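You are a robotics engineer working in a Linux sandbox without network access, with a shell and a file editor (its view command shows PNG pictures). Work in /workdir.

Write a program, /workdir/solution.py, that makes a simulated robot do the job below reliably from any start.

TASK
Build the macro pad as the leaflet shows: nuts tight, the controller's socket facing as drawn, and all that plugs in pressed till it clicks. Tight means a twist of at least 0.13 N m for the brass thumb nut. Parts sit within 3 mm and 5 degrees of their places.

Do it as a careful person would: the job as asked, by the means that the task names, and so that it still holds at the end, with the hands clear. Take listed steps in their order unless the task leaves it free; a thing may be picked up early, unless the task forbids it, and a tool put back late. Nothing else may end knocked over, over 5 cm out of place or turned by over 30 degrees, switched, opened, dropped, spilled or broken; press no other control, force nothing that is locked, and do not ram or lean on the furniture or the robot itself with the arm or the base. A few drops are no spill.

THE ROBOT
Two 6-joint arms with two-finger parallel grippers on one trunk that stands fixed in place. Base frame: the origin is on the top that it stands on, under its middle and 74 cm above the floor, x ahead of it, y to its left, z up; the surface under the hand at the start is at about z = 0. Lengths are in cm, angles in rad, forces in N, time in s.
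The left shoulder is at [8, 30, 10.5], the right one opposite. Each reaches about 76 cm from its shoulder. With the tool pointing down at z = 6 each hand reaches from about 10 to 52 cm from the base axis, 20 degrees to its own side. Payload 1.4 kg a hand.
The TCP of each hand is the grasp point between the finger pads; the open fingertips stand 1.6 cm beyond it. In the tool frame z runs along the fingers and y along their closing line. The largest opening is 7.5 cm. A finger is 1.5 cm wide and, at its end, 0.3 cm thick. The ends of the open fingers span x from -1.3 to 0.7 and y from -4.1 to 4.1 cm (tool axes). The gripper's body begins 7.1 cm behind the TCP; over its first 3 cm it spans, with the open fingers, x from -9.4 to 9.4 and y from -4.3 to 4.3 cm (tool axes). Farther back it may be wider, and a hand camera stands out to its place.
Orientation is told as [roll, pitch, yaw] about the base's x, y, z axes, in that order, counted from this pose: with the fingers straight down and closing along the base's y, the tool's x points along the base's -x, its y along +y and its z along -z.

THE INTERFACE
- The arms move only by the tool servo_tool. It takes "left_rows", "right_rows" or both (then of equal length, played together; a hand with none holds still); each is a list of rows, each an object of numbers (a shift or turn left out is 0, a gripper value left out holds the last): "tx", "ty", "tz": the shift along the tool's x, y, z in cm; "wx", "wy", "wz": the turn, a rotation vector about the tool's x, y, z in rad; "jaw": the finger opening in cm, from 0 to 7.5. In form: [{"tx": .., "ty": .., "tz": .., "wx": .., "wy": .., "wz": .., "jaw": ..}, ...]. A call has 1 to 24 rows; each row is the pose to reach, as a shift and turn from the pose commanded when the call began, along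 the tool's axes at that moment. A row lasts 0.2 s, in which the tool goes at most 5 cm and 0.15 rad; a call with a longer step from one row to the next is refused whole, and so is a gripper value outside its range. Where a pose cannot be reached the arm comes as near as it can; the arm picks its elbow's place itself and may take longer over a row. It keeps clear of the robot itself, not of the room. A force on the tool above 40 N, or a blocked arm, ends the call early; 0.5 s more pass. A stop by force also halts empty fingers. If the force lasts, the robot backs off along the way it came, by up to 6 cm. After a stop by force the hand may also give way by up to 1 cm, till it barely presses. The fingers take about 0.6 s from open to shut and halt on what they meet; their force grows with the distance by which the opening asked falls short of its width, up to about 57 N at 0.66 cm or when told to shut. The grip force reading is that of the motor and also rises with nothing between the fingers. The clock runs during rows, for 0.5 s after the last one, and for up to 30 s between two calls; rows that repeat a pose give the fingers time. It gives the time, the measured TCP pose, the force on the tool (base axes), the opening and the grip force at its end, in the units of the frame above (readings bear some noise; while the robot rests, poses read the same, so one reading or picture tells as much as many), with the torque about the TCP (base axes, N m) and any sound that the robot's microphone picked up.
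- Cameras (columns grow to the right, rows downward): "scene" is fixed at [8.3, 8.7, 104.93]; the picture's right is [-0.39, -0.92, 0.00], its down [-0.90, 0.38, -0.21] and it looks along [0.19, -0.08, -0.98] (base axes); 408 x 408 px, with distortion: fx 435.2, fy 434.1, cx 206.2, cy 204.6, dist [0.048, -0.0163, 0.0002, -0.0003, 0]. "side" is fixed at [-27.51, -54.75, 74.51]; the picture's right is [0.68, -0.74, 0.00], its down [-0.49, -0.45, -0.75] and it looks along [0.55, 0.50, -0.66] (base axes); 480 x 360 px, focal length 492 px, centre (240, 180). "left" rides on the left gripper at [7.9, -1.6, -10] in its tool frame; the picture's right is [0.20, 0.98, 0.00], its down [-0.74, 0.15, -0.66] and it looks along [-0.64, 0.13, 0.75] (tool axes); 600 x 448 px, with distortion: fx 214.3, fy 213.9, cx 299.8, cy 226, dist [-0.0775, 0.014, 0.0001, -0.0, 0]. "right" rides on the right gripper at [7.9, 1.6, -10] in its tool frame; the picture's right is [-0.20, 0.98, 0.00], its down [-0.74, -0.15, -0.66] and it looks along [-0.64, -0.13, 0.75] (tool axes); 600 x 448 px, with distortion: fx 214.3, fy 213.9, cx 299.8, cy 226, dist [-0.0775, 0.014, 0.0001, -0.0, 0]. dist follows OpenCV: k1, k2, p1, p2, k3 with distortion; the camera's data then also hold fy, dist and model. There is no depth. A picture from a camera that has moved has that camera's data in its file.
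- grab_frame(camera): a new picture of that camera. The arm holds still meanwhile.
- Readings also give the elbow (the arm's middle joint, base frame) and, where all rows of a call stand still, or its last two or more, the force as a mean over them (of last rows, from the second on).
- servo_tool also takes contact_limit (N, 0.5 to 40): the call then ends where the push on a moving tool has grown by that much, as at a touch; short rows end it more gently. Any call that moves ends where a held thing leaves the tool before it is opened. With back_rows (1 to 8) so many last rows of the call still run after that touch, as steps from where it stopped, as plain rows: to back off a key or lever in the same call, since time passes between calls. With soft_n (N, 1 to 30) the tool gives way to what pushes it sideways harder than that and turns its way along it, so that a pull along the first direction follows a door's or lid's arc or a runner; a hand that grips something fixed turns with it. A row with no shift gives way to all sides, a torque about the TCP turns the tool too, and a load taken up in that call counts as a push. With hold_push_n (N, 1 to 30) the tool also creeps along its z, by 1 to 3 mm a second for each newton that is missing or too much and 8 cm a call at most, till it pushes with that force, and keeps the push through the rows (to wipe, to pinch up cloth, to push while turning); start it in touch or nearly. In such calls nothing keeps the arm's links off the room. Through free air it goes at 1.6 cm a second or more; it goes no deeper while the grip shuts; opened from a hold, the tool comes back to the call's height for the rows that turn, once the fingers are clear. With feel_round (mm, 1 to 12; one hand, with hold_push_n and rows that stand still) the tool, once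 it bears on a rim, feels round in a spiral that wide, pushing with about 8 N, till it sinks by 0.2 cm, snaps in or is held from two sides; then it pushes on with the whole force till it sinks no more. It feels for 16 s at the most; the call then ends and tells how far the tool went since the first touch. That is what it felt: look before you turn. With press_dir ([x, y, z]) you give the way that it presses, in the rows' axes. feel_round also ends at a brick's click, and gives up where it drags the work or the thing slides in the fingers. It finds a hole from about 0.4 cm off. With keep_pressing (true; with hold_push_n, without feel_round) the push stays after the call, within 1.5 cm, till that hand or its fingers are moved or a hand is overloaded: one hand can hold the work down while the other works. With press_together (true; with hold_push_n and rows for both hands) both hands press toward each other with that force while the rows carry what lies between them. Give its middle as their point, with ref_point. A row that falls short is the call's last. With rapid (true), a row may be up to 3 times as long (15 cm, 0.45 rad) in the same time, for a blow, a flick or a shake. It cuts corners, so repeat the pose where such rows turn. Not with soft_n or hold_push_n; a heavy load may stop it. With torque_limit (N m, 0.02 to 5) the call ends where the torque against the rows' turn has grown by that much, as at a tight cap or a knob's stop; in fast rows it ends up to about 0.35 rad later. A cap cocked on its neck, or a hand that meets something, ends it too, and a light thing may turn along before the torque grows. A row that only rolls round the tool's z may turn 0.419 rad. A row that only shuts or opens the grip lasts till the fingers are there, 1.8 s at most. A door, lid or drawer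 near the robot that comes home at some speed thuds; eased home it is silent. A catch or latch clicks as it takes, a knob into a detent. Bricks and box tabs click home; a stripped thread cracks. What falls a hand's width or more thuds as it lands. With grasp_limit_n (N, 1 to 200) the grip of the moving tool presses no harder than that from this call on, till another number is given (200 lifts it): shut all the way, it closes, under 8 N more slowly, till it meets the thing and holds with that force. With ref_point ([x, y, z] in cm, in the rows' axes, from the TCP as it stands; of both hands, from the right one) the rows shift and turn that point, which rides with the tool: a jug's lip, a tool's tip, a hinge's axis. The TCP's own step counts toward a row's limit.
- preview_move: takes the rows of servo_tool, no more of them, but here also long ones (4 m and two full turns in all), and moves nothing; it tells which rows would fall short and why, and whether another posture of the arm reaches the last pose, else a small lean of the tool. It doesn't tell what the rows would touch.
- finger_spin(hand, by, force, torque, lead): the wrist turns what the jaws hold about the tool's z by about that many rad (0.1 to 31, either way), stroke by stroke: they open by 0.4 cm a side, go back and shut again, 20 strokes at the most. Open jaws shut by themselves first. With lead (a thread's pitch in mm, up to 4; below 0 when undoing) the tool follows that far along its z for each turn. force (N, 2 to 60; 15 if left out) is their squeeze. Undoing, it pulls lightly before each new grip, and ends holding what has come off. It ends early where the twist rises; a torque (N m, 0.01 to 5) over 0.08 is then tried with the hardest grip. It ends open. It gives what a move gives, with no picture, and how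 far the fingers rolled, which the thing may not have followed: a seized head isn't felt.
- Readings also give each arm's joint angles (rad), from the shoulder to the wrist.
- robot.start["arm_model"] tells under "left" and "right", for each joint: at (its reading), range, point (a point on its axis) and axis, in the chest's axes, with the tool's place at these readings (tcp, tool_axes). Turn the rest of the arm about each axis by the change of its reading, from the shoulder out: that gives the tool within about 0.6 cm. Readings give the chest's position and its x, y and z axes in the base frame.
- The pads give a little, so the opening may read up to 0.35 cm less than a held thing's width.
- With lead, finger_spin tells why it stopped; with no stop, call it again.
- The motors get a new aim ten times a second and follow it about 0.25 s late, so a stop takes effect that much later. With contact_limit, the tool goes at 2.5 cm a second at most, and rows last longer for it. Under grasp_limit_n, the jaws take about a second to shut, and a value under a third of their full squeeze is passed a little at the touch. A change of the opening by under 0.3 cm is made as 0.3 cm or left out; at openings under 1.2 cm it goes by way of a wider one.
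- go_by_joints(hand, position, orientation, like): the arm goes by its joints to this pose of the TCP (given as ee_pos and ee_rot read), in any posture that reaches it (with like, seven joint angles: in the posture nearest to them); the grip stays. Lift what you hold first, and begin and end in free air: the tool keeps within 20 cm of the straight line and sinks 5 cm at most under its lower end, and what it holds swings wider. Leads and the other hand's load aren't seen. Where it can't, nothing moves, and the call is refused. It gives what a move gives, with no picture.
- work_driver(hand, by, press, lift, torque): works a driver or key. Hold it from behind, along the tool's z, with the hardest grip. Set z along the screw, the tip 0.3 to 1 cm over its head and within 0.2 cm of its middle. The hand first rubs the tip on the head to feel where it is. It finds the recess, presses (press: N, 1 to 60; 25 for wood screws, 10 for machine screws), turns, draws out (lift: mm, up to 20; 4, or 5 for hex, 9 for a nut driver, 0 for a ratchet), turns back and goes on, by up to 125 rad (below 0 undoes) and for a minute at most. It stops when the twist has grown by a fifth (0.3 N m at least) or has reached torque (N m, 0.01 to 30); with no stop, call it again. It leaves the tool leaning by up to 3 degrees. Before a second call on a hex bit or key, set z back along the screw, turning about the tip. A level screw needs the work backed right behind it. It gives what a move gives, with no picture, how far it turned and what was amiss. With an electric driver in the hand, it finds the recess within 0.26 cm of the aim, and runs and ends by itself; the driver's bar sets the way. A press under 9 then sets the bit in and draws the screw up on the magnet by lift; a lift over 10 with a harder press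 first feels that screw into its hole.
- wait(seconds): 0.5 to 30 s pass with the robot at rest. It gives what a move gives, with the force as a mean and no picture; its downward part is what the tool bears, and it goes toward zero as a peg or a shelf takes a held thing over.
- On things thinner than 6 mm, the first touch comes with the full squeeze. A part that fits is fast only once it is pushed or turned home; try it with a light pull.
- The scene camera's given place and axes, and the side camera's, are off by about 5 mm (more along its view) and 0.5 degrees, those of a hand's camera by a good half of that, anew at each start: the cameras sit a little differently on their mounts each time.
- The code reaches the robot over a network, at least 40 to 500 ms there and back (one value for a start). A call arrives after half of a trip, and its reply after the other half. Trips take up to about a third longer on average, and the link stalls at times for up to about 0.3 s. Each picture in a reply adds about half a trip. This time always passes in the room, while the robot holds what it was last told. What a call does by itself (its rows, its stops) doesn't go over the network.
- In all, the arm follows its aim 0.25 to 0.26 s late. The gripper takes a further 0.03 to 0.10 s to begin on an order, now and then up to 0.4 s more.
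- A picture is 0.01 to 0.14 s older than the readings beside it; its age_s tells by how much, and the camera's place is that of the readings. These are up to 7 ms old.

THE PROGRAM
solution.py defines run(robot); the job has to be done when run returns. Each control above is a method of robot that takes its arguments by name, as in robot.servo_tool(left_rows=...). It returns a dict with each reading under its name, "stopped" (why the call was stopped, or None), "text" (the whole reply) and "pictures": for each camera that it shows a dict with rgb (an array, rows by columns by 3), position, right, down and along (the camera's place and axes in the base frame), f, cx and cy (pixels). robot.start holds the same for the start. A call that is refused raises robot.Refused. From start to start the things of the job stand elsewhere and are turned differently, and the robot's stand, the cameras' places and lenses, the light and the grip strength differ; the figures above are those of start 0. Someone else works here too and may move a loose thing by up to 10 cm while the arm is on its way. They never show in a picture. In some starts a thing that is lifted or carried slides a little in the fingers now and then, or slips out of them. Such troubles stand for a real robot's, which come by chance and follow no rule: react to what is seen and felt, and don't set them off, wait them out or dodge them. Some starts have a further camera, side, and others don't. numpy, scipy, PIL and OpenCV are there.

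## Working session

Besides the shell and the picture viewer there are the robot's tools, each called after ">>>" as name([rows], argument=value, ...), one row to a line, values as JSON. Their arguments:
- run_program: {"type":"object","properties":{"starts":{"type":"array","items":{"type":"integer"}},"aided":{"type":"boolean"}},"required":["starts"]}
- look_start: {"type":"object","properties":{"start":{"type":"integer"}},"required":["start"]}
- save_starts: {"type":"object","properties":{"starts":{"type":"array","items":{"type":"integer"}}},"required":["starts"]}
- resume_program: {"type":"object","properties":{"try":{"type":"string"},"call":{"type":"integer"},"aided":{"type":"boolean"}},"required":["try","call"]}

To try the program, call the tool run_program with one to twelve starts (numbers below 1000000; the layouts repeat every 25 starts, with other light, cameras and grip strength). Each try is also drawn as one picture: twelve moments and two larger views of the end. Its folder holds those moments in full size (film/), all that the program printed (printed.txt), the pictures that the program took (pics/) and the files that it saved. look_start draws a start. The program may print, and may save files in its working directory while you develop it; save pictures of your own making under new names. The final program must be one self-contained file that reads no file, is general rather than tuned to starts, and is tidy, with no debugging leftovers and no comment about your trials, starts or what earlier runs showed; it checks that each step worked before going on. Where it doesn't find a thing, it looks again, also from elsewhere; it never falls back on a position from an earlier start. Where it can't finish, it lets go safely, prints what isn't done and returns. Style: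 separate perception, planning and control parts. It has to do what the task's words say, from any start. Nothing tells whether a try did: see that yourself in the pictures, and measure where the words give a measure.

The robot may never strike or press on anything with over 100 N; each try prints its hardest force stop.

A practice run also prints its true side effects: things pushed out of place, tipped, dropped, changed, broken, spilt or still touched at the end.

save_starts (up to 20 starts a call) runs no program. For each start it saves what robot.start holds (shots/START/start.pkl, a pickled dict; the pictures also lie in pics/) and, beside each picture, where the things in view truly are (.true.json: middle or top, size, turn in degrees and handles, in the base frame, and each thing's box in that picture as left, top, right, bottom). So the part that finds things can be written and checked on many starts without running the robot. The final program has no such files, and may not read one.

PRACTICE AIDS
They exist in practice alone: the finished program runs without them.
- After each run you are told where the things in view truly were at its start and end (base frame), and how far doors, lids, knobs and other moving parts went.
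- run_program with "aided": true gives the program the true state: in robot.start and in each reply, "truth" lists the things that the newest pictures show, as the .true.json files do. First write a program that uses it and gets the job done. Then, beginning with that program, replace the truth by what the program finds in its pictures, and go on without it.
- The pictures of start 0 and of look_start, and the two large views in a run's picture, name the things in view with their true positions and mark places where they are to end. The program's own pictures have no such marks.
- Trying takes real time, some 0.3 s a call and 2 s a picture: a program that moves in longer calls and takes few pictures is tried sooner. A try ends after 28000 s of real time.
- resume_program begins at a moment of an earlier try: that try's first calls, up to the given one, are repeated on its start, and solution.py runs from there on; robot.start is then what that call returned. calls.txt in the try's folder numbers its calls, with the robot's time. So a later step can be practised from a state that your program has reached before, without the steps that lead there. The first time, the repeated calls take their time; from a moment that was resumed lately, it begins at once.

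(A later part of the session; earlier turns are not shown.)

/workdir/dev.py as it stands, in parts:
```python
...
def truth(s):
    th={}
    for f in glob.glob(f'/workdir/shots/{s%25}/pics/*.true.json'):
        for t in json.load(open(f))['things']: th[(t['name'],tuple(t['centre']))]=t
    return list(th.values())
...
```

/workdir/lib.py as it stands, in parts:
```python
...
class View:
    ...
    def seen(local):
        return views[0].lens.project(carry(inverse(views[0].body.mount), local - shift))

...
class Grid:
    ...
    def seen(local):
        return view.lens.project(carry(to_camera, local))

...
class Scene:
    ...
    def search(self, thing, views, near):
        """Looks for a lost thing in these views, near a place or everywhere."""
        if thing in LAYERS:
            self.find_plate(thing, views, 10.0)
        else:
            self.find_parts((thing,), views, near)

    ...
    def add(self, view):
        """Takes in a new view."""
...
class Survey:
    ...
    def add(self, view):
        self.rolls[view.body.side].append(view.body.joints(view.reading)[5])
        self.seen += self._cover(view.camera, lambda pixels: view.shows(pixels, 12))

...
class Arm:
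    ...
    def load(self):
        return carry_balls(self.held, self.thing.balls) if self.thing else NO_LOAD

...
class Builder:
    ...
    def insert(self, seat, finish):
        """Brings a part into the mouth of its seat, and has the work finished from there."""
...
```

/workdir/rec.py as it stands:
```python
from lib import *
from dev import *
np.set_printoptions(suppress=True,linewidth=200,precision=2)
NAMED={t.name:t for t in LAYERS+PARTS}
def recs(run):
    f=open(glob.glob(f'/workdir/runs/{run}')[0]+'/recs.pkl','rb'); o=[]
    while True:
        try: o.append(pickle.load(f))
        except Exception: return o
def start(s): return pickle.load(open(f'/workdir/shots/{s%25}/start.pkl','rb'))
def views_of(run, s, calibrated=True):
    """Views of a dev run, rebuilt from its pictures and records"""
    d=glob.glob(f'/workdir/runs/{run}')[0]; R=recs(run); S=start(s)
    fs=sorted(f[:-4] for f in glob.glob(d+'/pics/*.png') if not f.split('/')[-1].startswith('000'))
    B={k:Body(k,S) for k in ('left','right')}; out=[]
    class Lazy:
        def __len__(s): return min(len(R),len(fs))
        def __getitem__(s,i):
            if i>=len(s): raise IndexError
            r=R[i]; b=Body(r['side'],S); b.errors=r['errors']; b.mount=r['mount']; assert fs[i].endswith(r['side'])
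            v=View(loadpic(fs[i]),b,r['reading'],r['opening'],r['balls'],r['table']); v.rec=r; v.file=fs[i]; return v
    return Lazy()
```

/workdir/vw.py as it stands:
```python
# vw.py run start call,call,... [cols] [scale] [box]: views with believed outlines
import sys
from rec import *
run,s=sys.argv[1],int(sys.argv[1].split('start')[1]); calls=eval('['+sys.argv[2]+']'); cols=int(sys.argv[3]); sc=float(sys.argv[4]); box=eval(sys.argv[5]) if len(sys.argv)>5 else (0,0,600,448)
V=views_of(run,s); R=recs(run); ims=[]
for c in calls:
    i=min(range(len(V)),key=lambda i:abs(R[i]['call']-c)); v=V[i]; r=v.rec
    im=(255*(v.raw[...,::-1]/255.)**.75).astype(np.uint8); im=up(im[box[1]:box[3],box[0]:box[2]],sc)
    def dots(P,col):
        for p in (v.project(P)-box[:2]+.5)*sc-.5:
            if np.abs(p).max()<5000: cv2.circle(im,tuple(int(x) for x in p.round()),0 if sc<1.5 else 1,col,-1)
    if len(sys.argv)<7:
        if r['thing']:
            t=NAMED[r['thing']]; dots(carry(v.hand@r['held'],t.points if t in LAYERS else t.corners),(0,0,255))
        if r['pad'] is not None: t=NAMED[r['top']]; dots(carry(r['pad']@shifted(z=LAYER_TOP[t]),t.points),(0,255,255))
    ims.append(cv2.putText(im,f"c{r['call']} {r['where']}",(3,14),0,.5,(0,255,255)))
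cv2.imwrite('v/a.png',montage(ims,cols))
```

>>> resume_program(try="033_start16", call=439)

```text
start 16: the program ran to its end; ended at 673 s after 299 calls; force stops 0; side effects: none; picture: runs/034_start16/film.png
truly, at the start (base frame, cm): macro pad base middle [25.3, -46.3, 1.6], turned -77.0 degrees; cork sheet middle [39.9, -43.4, 1.3], turned -88.0 degrees; green circuit board middle [27.9, -65.9, 2.2], turned 32.0 degrees; white spacer middle [39.6, -66.5, 1.3], turned -90.0 degrees; macro pad switch plate middle [23.5, -18.8, 1.4], turned -93.0 degrees; orange top frame middle [39.5, -19.0, 1.4], turned -90.0 degrees; brass thumb nut middle [46.6, -74.4, 0.7], turned -123.0 degrees; brass thumb nut middle [13.4, -32.0, 0.7], turned -125.0 degrees; blue controller board middle [32.8, -23.4, 0.6], turned 52.0 degrees; small display middle [50.1, -69.1, 0.5], turned -96.0 degrees; red key switch middle [14.1, -63.7, 0.8], turned 30.0 degrees; yellow key switch middle [13.9, -76.9, 0.8], turned 58.0 degrees; green key switch middle [33.6, -28.6, 0.8], turned 74.0 degrees; blue key switch middle [19.7, -32.8, 0.8], turned 59.0 degrees; red keycap middle [47.3, -31.7, 0.6], turned 42.0 degrees; yellow keycap middle [43.9, -21.0, 0.6], turned -5.0 degrees
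truly, at the end (base frame, cm): macro pad base middle [25.3, -46.4, 1.6], turned -77.0 degrees; cork sheet middle [25.3, -46.4, 1.0], turned -77.0 degrees; green circuit board middle [25.3, -46.4, 2.1], turned 103.0 degrees; white spacer middle [25.2, -46.4, 1.4], turned -77.0 degrees; macro pad switch plate middle [25.2, -46.4, 1.6], turned 103.0 degrees; orange top frame middle [25.2, -46.4, 1.9], turned 103.0 degrees; brass thumb nut middle [27.2, -55.0, 2.7], turned 16.0 degrees; brass thumb nut middle [13.4, -32.0, 0.7], turned -125.0 degrees; blue controller board middle [32.8, -23.4, 0.6], turned 52.0 degrees; small display middle [50.1, -69.1, 0.5], turned -96.0 degrees; red key switch middle [14.1, -63.7, 0.8], turned 30.0 degrees; yellow key switch middle [13.9, -76.9, 0.8], turned 58.0 degrees; green key switch middle [33.6, -28.6, 0.8], turned 74.0 degrees; blue key switch middle [19.7, -32.8, 0.8], turned 59.0 degrees; red keycap middle [47.3, -31.7, 0.6], turned 42.0 degrees; yellow keycap middle [43.9, -21.0, 0.6], turned -5.0 degrees
```

```bash
cd /workdir; cat runs/034*/log.txt | cut -c1-700
```

```text
 630.5 c1 dict_keys(['stopped', 'text', 'right hand would fall short', 'pictures']) right hand would fall short: row 1 (row 1: the arm would meet the robot's body; short by 10.1 cm and 0.506 rad; no clear posture reaches the last pose from here; it does with the tool turned by [0.209, 0.14, 0.0] rad about the base axes) 0.39538145065307617
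 630.5 c1 every row is in reach 0.27811145782470703
 630.5 c1 (4, np.float64(-3.2), "right hand would fall short: row 1 (row 1: the arm would meet the robot's body; short by 8.7 cm and 0.105 rad; no clear posture reaches the last pose ")
 630.5 c1 (6, np.float64(-2.9), "right hand would fall short: row 1 (row 1: the arm would meet the robot's body; short by 8.7 cm and 0.122 rad; no clear posture reaches the last pose ")
 630.5 c1 (8, np.float64(-3.7), "right hand would fall short: row 1 (row 1: the arm would meet the robot's body; short by 8.3 cm and 0.122 rad; no clear posture reaches the last pose ")
 630.5 c1 (10, np.float64(-3.4), "right hand would fall short: row 1 (row 1: the arm would meet the robot's body; short by 7.6 cm and 0.105 rad; no clear posture reaches the last pose ")
 630.5 c1 (12, np.float64(-2.7), "right hand would fall short: row 1 (row 1: the arm would meet the robot's body; short by 6.6 cm and 0.105 rad; no clear posture reaches the last pose ")
 630.5 c1 (14, np.float64(-1.6), "right hand would fall short: row 1 (row 1: the arm would meet the robot's body; short by 5.1 cm and 0.087 rad; no clear posture reaches the last pose ")
 630.5 c1 (17, np.float64(0.9), 'every row is in reach')
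 630.5 c1 (20, np.float64(3.7), 'every row is in reach')
```

```bash
cd /workdir; python3 -c "
from rec import *
import re
f=open('runs/034_start16/pv.pkl','rb')
while 1:
    try: b,t,z,o=pickle.load(f)
    except EOFError: break
    print(b,t,z,' '.join(f\"{r}:{g}{'' if 'every' in x else 'X'+re.search(r'short by ([\d.]+)',x).group(1)}\" for r,g,x in o))
"; ls runs/033_start16/film | tail -3; python3 - <<'EOF'
import sys; sys.path.insert(0,'/workdir')
from rec import *
for s in range(25):
    T=truth(s); seen=set(); o=[]
    for t in T:
        c=np.array(t['centre']); r=min(np.hypot(c[0]-6,c[1]+30),np.hypot(c[0]-6,c[1]-30))
        if r<15 and c[1]<20 and (t['name'],c[0]) not in seen: seen.add((t['name'],c[0])); o.append(f"{t['name'][:14]} {c[0]:.0f},{c[1]:.0f} r{r:.1f}")
    print(s,o)
EOF
```

```text
0 0 2 4:-3.2X8.7 6:-2.9X8.7 8:-3.7X8.3 10:-3.4X7.6 12:-2.7X6.6 14:-1.6X5.1 17:0.9 20:3.7
0 0 8.6 4:-3.0X6.5 6:-2.4X6.1 8:-1.8X5.3 10:-1.2X3.7 12:-0.3X1.2 14:0.9 17:2.8 20:4.8
0 -1 2 4:-4.7X13.5 6:-3.5X12.3 8:-1.7X11.2 10:-0.1X9.2 12:1.6 14:3.3 17:6.1 20:9.0
0 -1 8.6 6:-3.2X3.7 8:-2.0X2.0 10:-0.3 12:1.5 14:3.4 17:6.3 20:9.1
0 1 2 4:-4.7X8.1 6:-3.5X6.5 8:-1.7X4.6 10:-0.1X1.6 12:1.6 14:2.7 17:4.8 20:7.3
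0 1 8.6 6:-3.2X5.2 8:-1.9X3.1 10:-0.3 12:1.5 14:3.4 17:6.3 20:8.7
0 -1.9 2 4:-4.9X7.1 6:-5.2X6.1 8:-4.0X4.6 10:-2.2X2.6 12:-0.7 14:1.0 17:3.7 20:6.5
0 -1.9 8.6 8:-3.8X3.3 10:-2.6X0.6 12:-0.9 14:1.0 17:3.9 20:6.8
0 1.9 2 4:-4.9X10.2 6:-5.2X8.5 8:-4.0X6.5 10:-2.2X3.9 12:-0.7 14:1.0 17:3.7 20:6.5
0 1.9 8.6 8:-3.8X4.9 10:-2.6X1.6 12:-0.9 14:1.0 17:3.9 20:6.8
-0.7 0 2 4:-3.2X11.3 6:-2.9X9.7 8:-3.7X8.1 10:-3.4X6.4 12:-2.7X4.5 14:-1.6X2.8 17:0.9 20:3.7
-0.7 0 8.6 4:-3.0X8.4 6:-2.4X6.4 8:-1.8X4.5 10:-1.2X2.5 12:-0.3 14:0.9 17:2.8 20:4.8
-0.7 -1 2 4:-4.7X11.9 6:-3.5X4.7 8:-1.7X2.5 10:-0.1X0.4 12:1.6 14:3.3 17:6.1 20:9.0
-0.7 -1 8.6 6:-3.2X3.4 8:-2.0X1.6 10:-0.3 12:1.5 14:3.4 17:6.3 20:9.1
-0.7 1 2 4:-4.7X7.1 6:-3.5X5.0 8:-1.7X2.9 10:-0.1X0.6 12:1.6 14:2.7 17:4.8 20:7.3
-0.7 1 8.6 6:-3.2X3.9 8:-1.9X1.8 10:-0.3 12:1.5 14:3.4 17:6.3 20:8.7
-0.7 -1.9 2 4:-4.9X7.0 6:-5.2X5.3 8:-4.0X3.7 10:-2.2X2.3 12:-0.7X0.9 14:1.0 17:3.7 20:6.5
-0.7 -1.9 8.6 8:-3.8X2.2 10:-2.6X0.5 12:-0.9 14:1.0 17:3.9 20:6.8
-0.7 1.9 2 4:-4.9X7.7 6:-5.2X5.8 8:-4.0X3.9 10:-2.2X1.9 12:-0.7 14:1.0 17:3.7 20:6.5
-0.7 1.9 8.6 8:-3.8X2.7 10:-2.6X0.7 12:-0.9 14:1.0 17:3.9 20:6.8
0.7 0 2 4:-3.2X10.6 6:-2.9X10.1 8:-3.7X8.5 10:-3.4X9.1 12:-2.7X9.8 14:-1.6X10.1 17:0.9X9.6 20:3.7
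0.7 0 8.6 4:-3.0X9.3 6:-2.4X8.7 8:-1.8X7.0 10:-1.2X6.5 12:-0.3X6.2 14:0.9 17:2.8 20:4.8
0.7 -1 2 4:-4.7X13.6 6:-3.5X14.2 8:-1.7X14.6 10:-0.1X14.8 12:1.6X14.9 14:3.3X14.6 17:6.1X13.8 20:9.0
0.7 -1 8.6 6:-3.2X11.6 8:-2.0X11.6 10:-0.3X11.3 12:1.5X10.5 14:3.4 17:6.3 20:9.1
0.7 1 2 4:-4.7X11.4 6:-3.5X10.8 8:-1.7X9.7 10:-0.1X7.5 12:1.6 14:2.7 17:4.8 20:7.3
0.7 1 8.6 6:-3.2X9.2 8:-1.9X7.3 10:-0.3 12:1.5 14:3.4 17:6.3 20:8.7
0.7 -1.9 2 4:-4.9X16.1 6:-5.2X16.1 8:-4.0X16.2 10:-2.2X15.8 12:-0.7 14:1.0 17:3.7 20:6.5
0.7 -1.9 8.6 8:-3.8X6.9 10:-2.6X5.2 12:-0.9 14:1.0 17:3.9 20:6.8
0.7 1.9 2 4:-4.9X14.7 6:-5.2X14.2 8:-4.0X13.4 10:-2.2X12.3 12:-0.7X10.3 14:1.0 17:3.7 20:6.5
0.7 1.9 8.6 8:-3.8X12.0 10:-2.6X10.4 12:-0.9 14:1.0 17:3.9 20:6.8
1.4 0 2 4:-3.2X13.5 6:-2.9X14.5 8:-3.7X15.4 10:-3.4X16.5 12:-2.7X17.5 14:-1.6X18.5 17:0.9X19.1 20:3.7X19.2
1.4 0 8.6 4:-3.0X12.2 6:-2.4X13.1 8:-1.8X13.9 10:-1.2X14.9 12:-0.3X16.0 14:0.9X16.6 17:2.8X14.0 20:4.8X16.3
1.4 -1 2 4:-4.7X13.1 6:-3.5X14.1 8:-1.7X15.0 10:-0.1X16.4 12:1.6X18.1 14:3.3X19.8 17:6.1X22.4 20:9.0X25.0
1.4 -1 8.6 6:-3.2X13.0 8:-2.0X13.8 10:-0.3X14.3 12:1.5X16.3 14:3.4X18.1 17:6.3X20.5 20:9.1X22.8
1.4 1 2 4:-4.7X16.3 6:-3.5X16.8 8:-1.7X17.5 10:-0.1X18.1 12:1.6X18.6 14:2.7X19.0 17:4.8X19.3 20:7.3X18.3
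1.4 1 8.6 6:-3.2X15.7 8:-1.9X16.2 10:-0.3X16.6 12:1.5X16.8 14:3.4X16.7 17:6.3X14.5 20:8.7
1.4 -1.9 2 4:-4.9X16.4 6:-5.2X17.9 8:-4.0X19.3 10:-2.2X20.7 12:-0.7X22.2 14:1.0X23.7 17:3.7X25.8 20:6.5X28.0
1.4 -1.9 8.6 8:-3.8X17.0 10:-2.6X18.3 12:-0.9X19.8 14:1.0X21.0 17:3.9X22.9 20:6.8X24.9
1.4 1.9 2 4:-4.9X22.2 6:-5.2X22.4 8:-4.0X22.3 10:-2.2X21.8 12:-0.7X22.3 14:1.0X22.9 17:3.7X23.6 20:6.5X23.8
1.4 1.9 8.6 8:-3.8X22.1 10:-2.6X21.7 12:-0.9X21.0 14:1.0X21.5 17:3.9X22.0 20:6.8X20.8
09_446s.png
10_549s.png
11_656s.png
0 []
1 []
2 []
3 ['green circuit  17,-30 r10.6']
4 ['red key switch 17,-40 r14.9', 'red keycap 10,-20 r10.6']
5 ['red key switch 18,-29 r12.6']
6 []
7 ['yellow key swi 15,-36 r10.8']
8 ['green circuit  20,-32 r14.4']
9 ['red key switch 12,-26 r7.4', 'blue key switc 14,-36 r10.0']
10 ['red key switch 18,-22 r14.6', 'blue key switc 15,-29 r8.7']
11 ['brass thumb nu 14,-40 r12.3']
12 ['red key switch 7,-17 r13.3']
13 []
14 []
15 ['yellow key swi 13,-42 r14.0']
16 ['brass thumb nu 13,-32 r7.7', 'blue key switc 20,-33 r14.0']
17 ['yellow key swi 19,-32 r13.4']
18 ['yellow key swi 15,-42 r14.9', 'blue key switc 18,-27 r12.4']
19 ['blue controlle 13,-18 r13.6']
20 ['yellow keycap 16,-24 r11.6']
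21 ['red key switch 16,-35 r10.8', 'yellow key swi 15,-26 r10.0', 'red keycap 11,-17 r13.9']
22 []
23 ['macro pad base 12,-17 r14.5']
24 []
```

```bash
cd /workdir; python3 vw.py 033_start17 316,325,335,343 2 2.0 "(150,60,450,284)"; cp v/a.png v/b.png;  python3 vw.py 033_start18 99,106,166,383,386,390 3 .75
```

```text
(no output)
```

View /workdir/v/b.png

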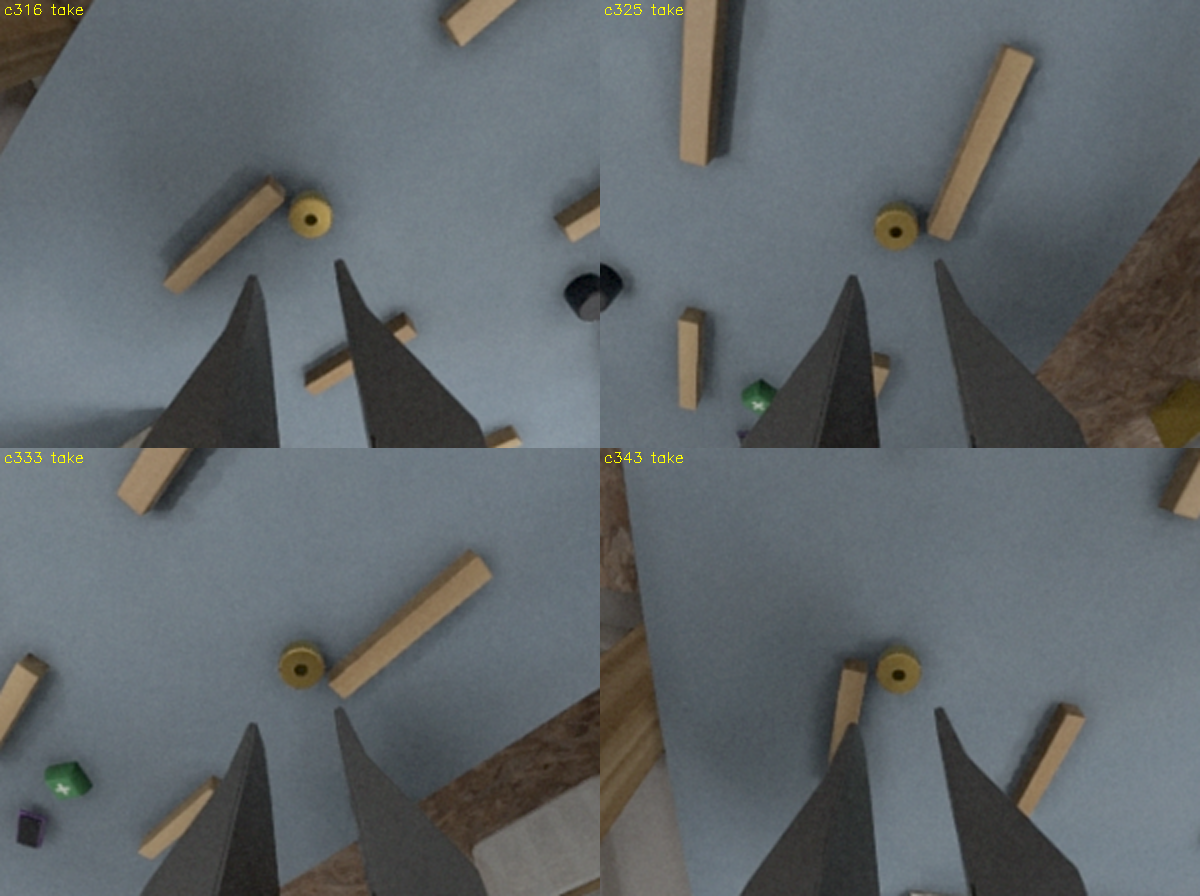

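View /workdir/v/a.png

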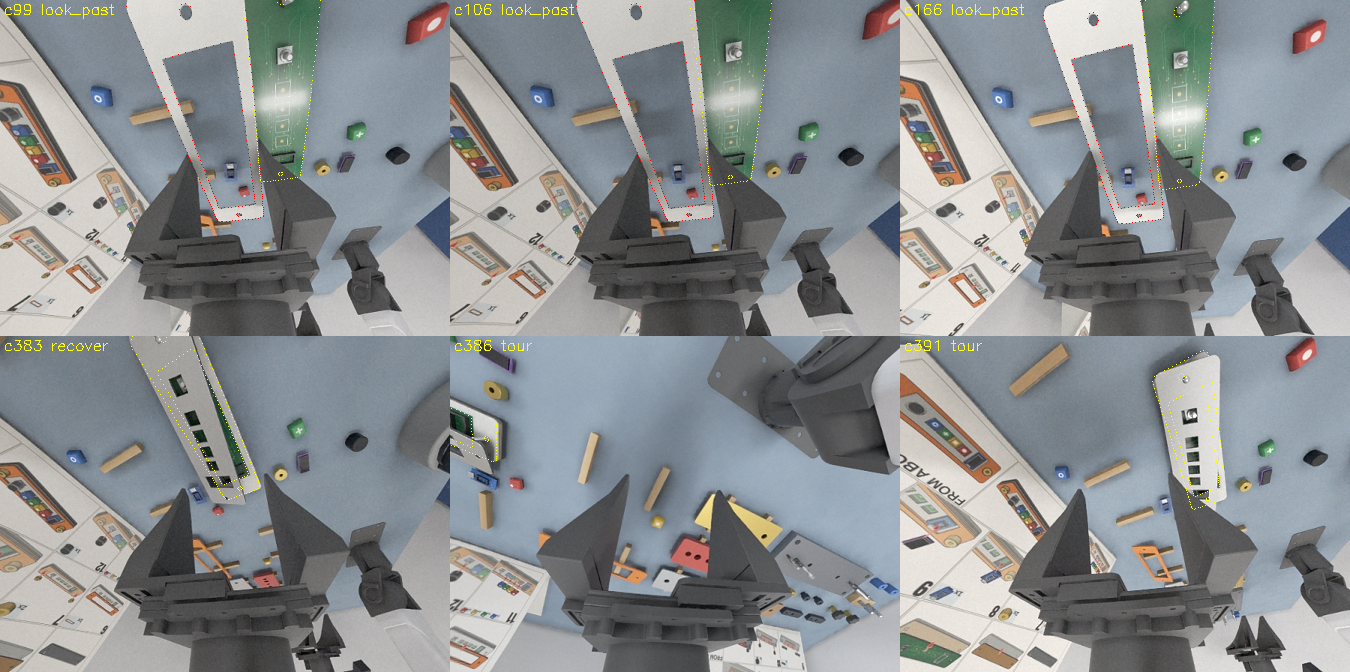

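```bash
cd /workdir; ls; wc -l src/*; cat build.sh mkdev.sh mkexp.sh
```

```text
__pycache__
build.sh
col.py
dev.py
devtail.py
ed.py
fing.py
harness.py
leaf.py
lg.sh
lib.py
mkdev.sh
mkexp.sh
pics
prep.py
rec.py
runs
shots
show.py
snap
solution.py
src
src_old4
start0
study1.py
study2.py
study3.py
t.py
t2.py
tab.py
tmp
toff.py
tpa.py
tparts.py
tpb.py
tpc.py
tplan.py
v
vw.py
    10 src/00_head.py
   100 src/10_geometry.py
   161 src/20_kinematics.py
   171 src/25_kit.py
   246 src/30_view.py
   185 src/32_plates.py
    95 src/33_parts.py
   131 src/34_atlas.py
   214 src/40_scene.py
   186 src/50_room.py
   272 src/55_grasps.py
   117 src/60_arm.py
   173 src/65_handler.py
   240 src/70_job.py
  2301 total
#!/bin/bash
cd /workdir; cat src/*.py > lib.py; python3 -c "import lib"
#!/bin/bash
# ./mkdev.sh "limit=600, stop_on_trouble=True"
cd /workdir; ./build.sh || exit 1; d=/workdir/snap/$(date +%H%M%S); mkdir -p $d
(cat lib.py; sed "s|^#OPTIONS|OPT.update($1)|" devtail.py) > $d/prog.py
echo "import sys; sys.path.insert(0,'$d')
from prog import run" > solution.py; rm -f tmp/stop; cd tmp; python3 -c "import sys; sys.path.insert(0,'..'); import solution"
#!/bin/bash
# ./mkexp.sh < code  (code defines run(robot), with all of prog's names)
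cd /workdir; ./build.sh || exit 1; d=/workdir/snap/$(date +%H%M%S); mkdir -p $d
(cat lib.py devtail.py; cat) > $d/prog.py
echo "import sys; sys.path.insert(0,'$d')
from prog import run" > solution.py; rm -f tmp/stop; cd tmp; python3 -c "import sys; sys.path.insert(0,'..'); import solution"
```

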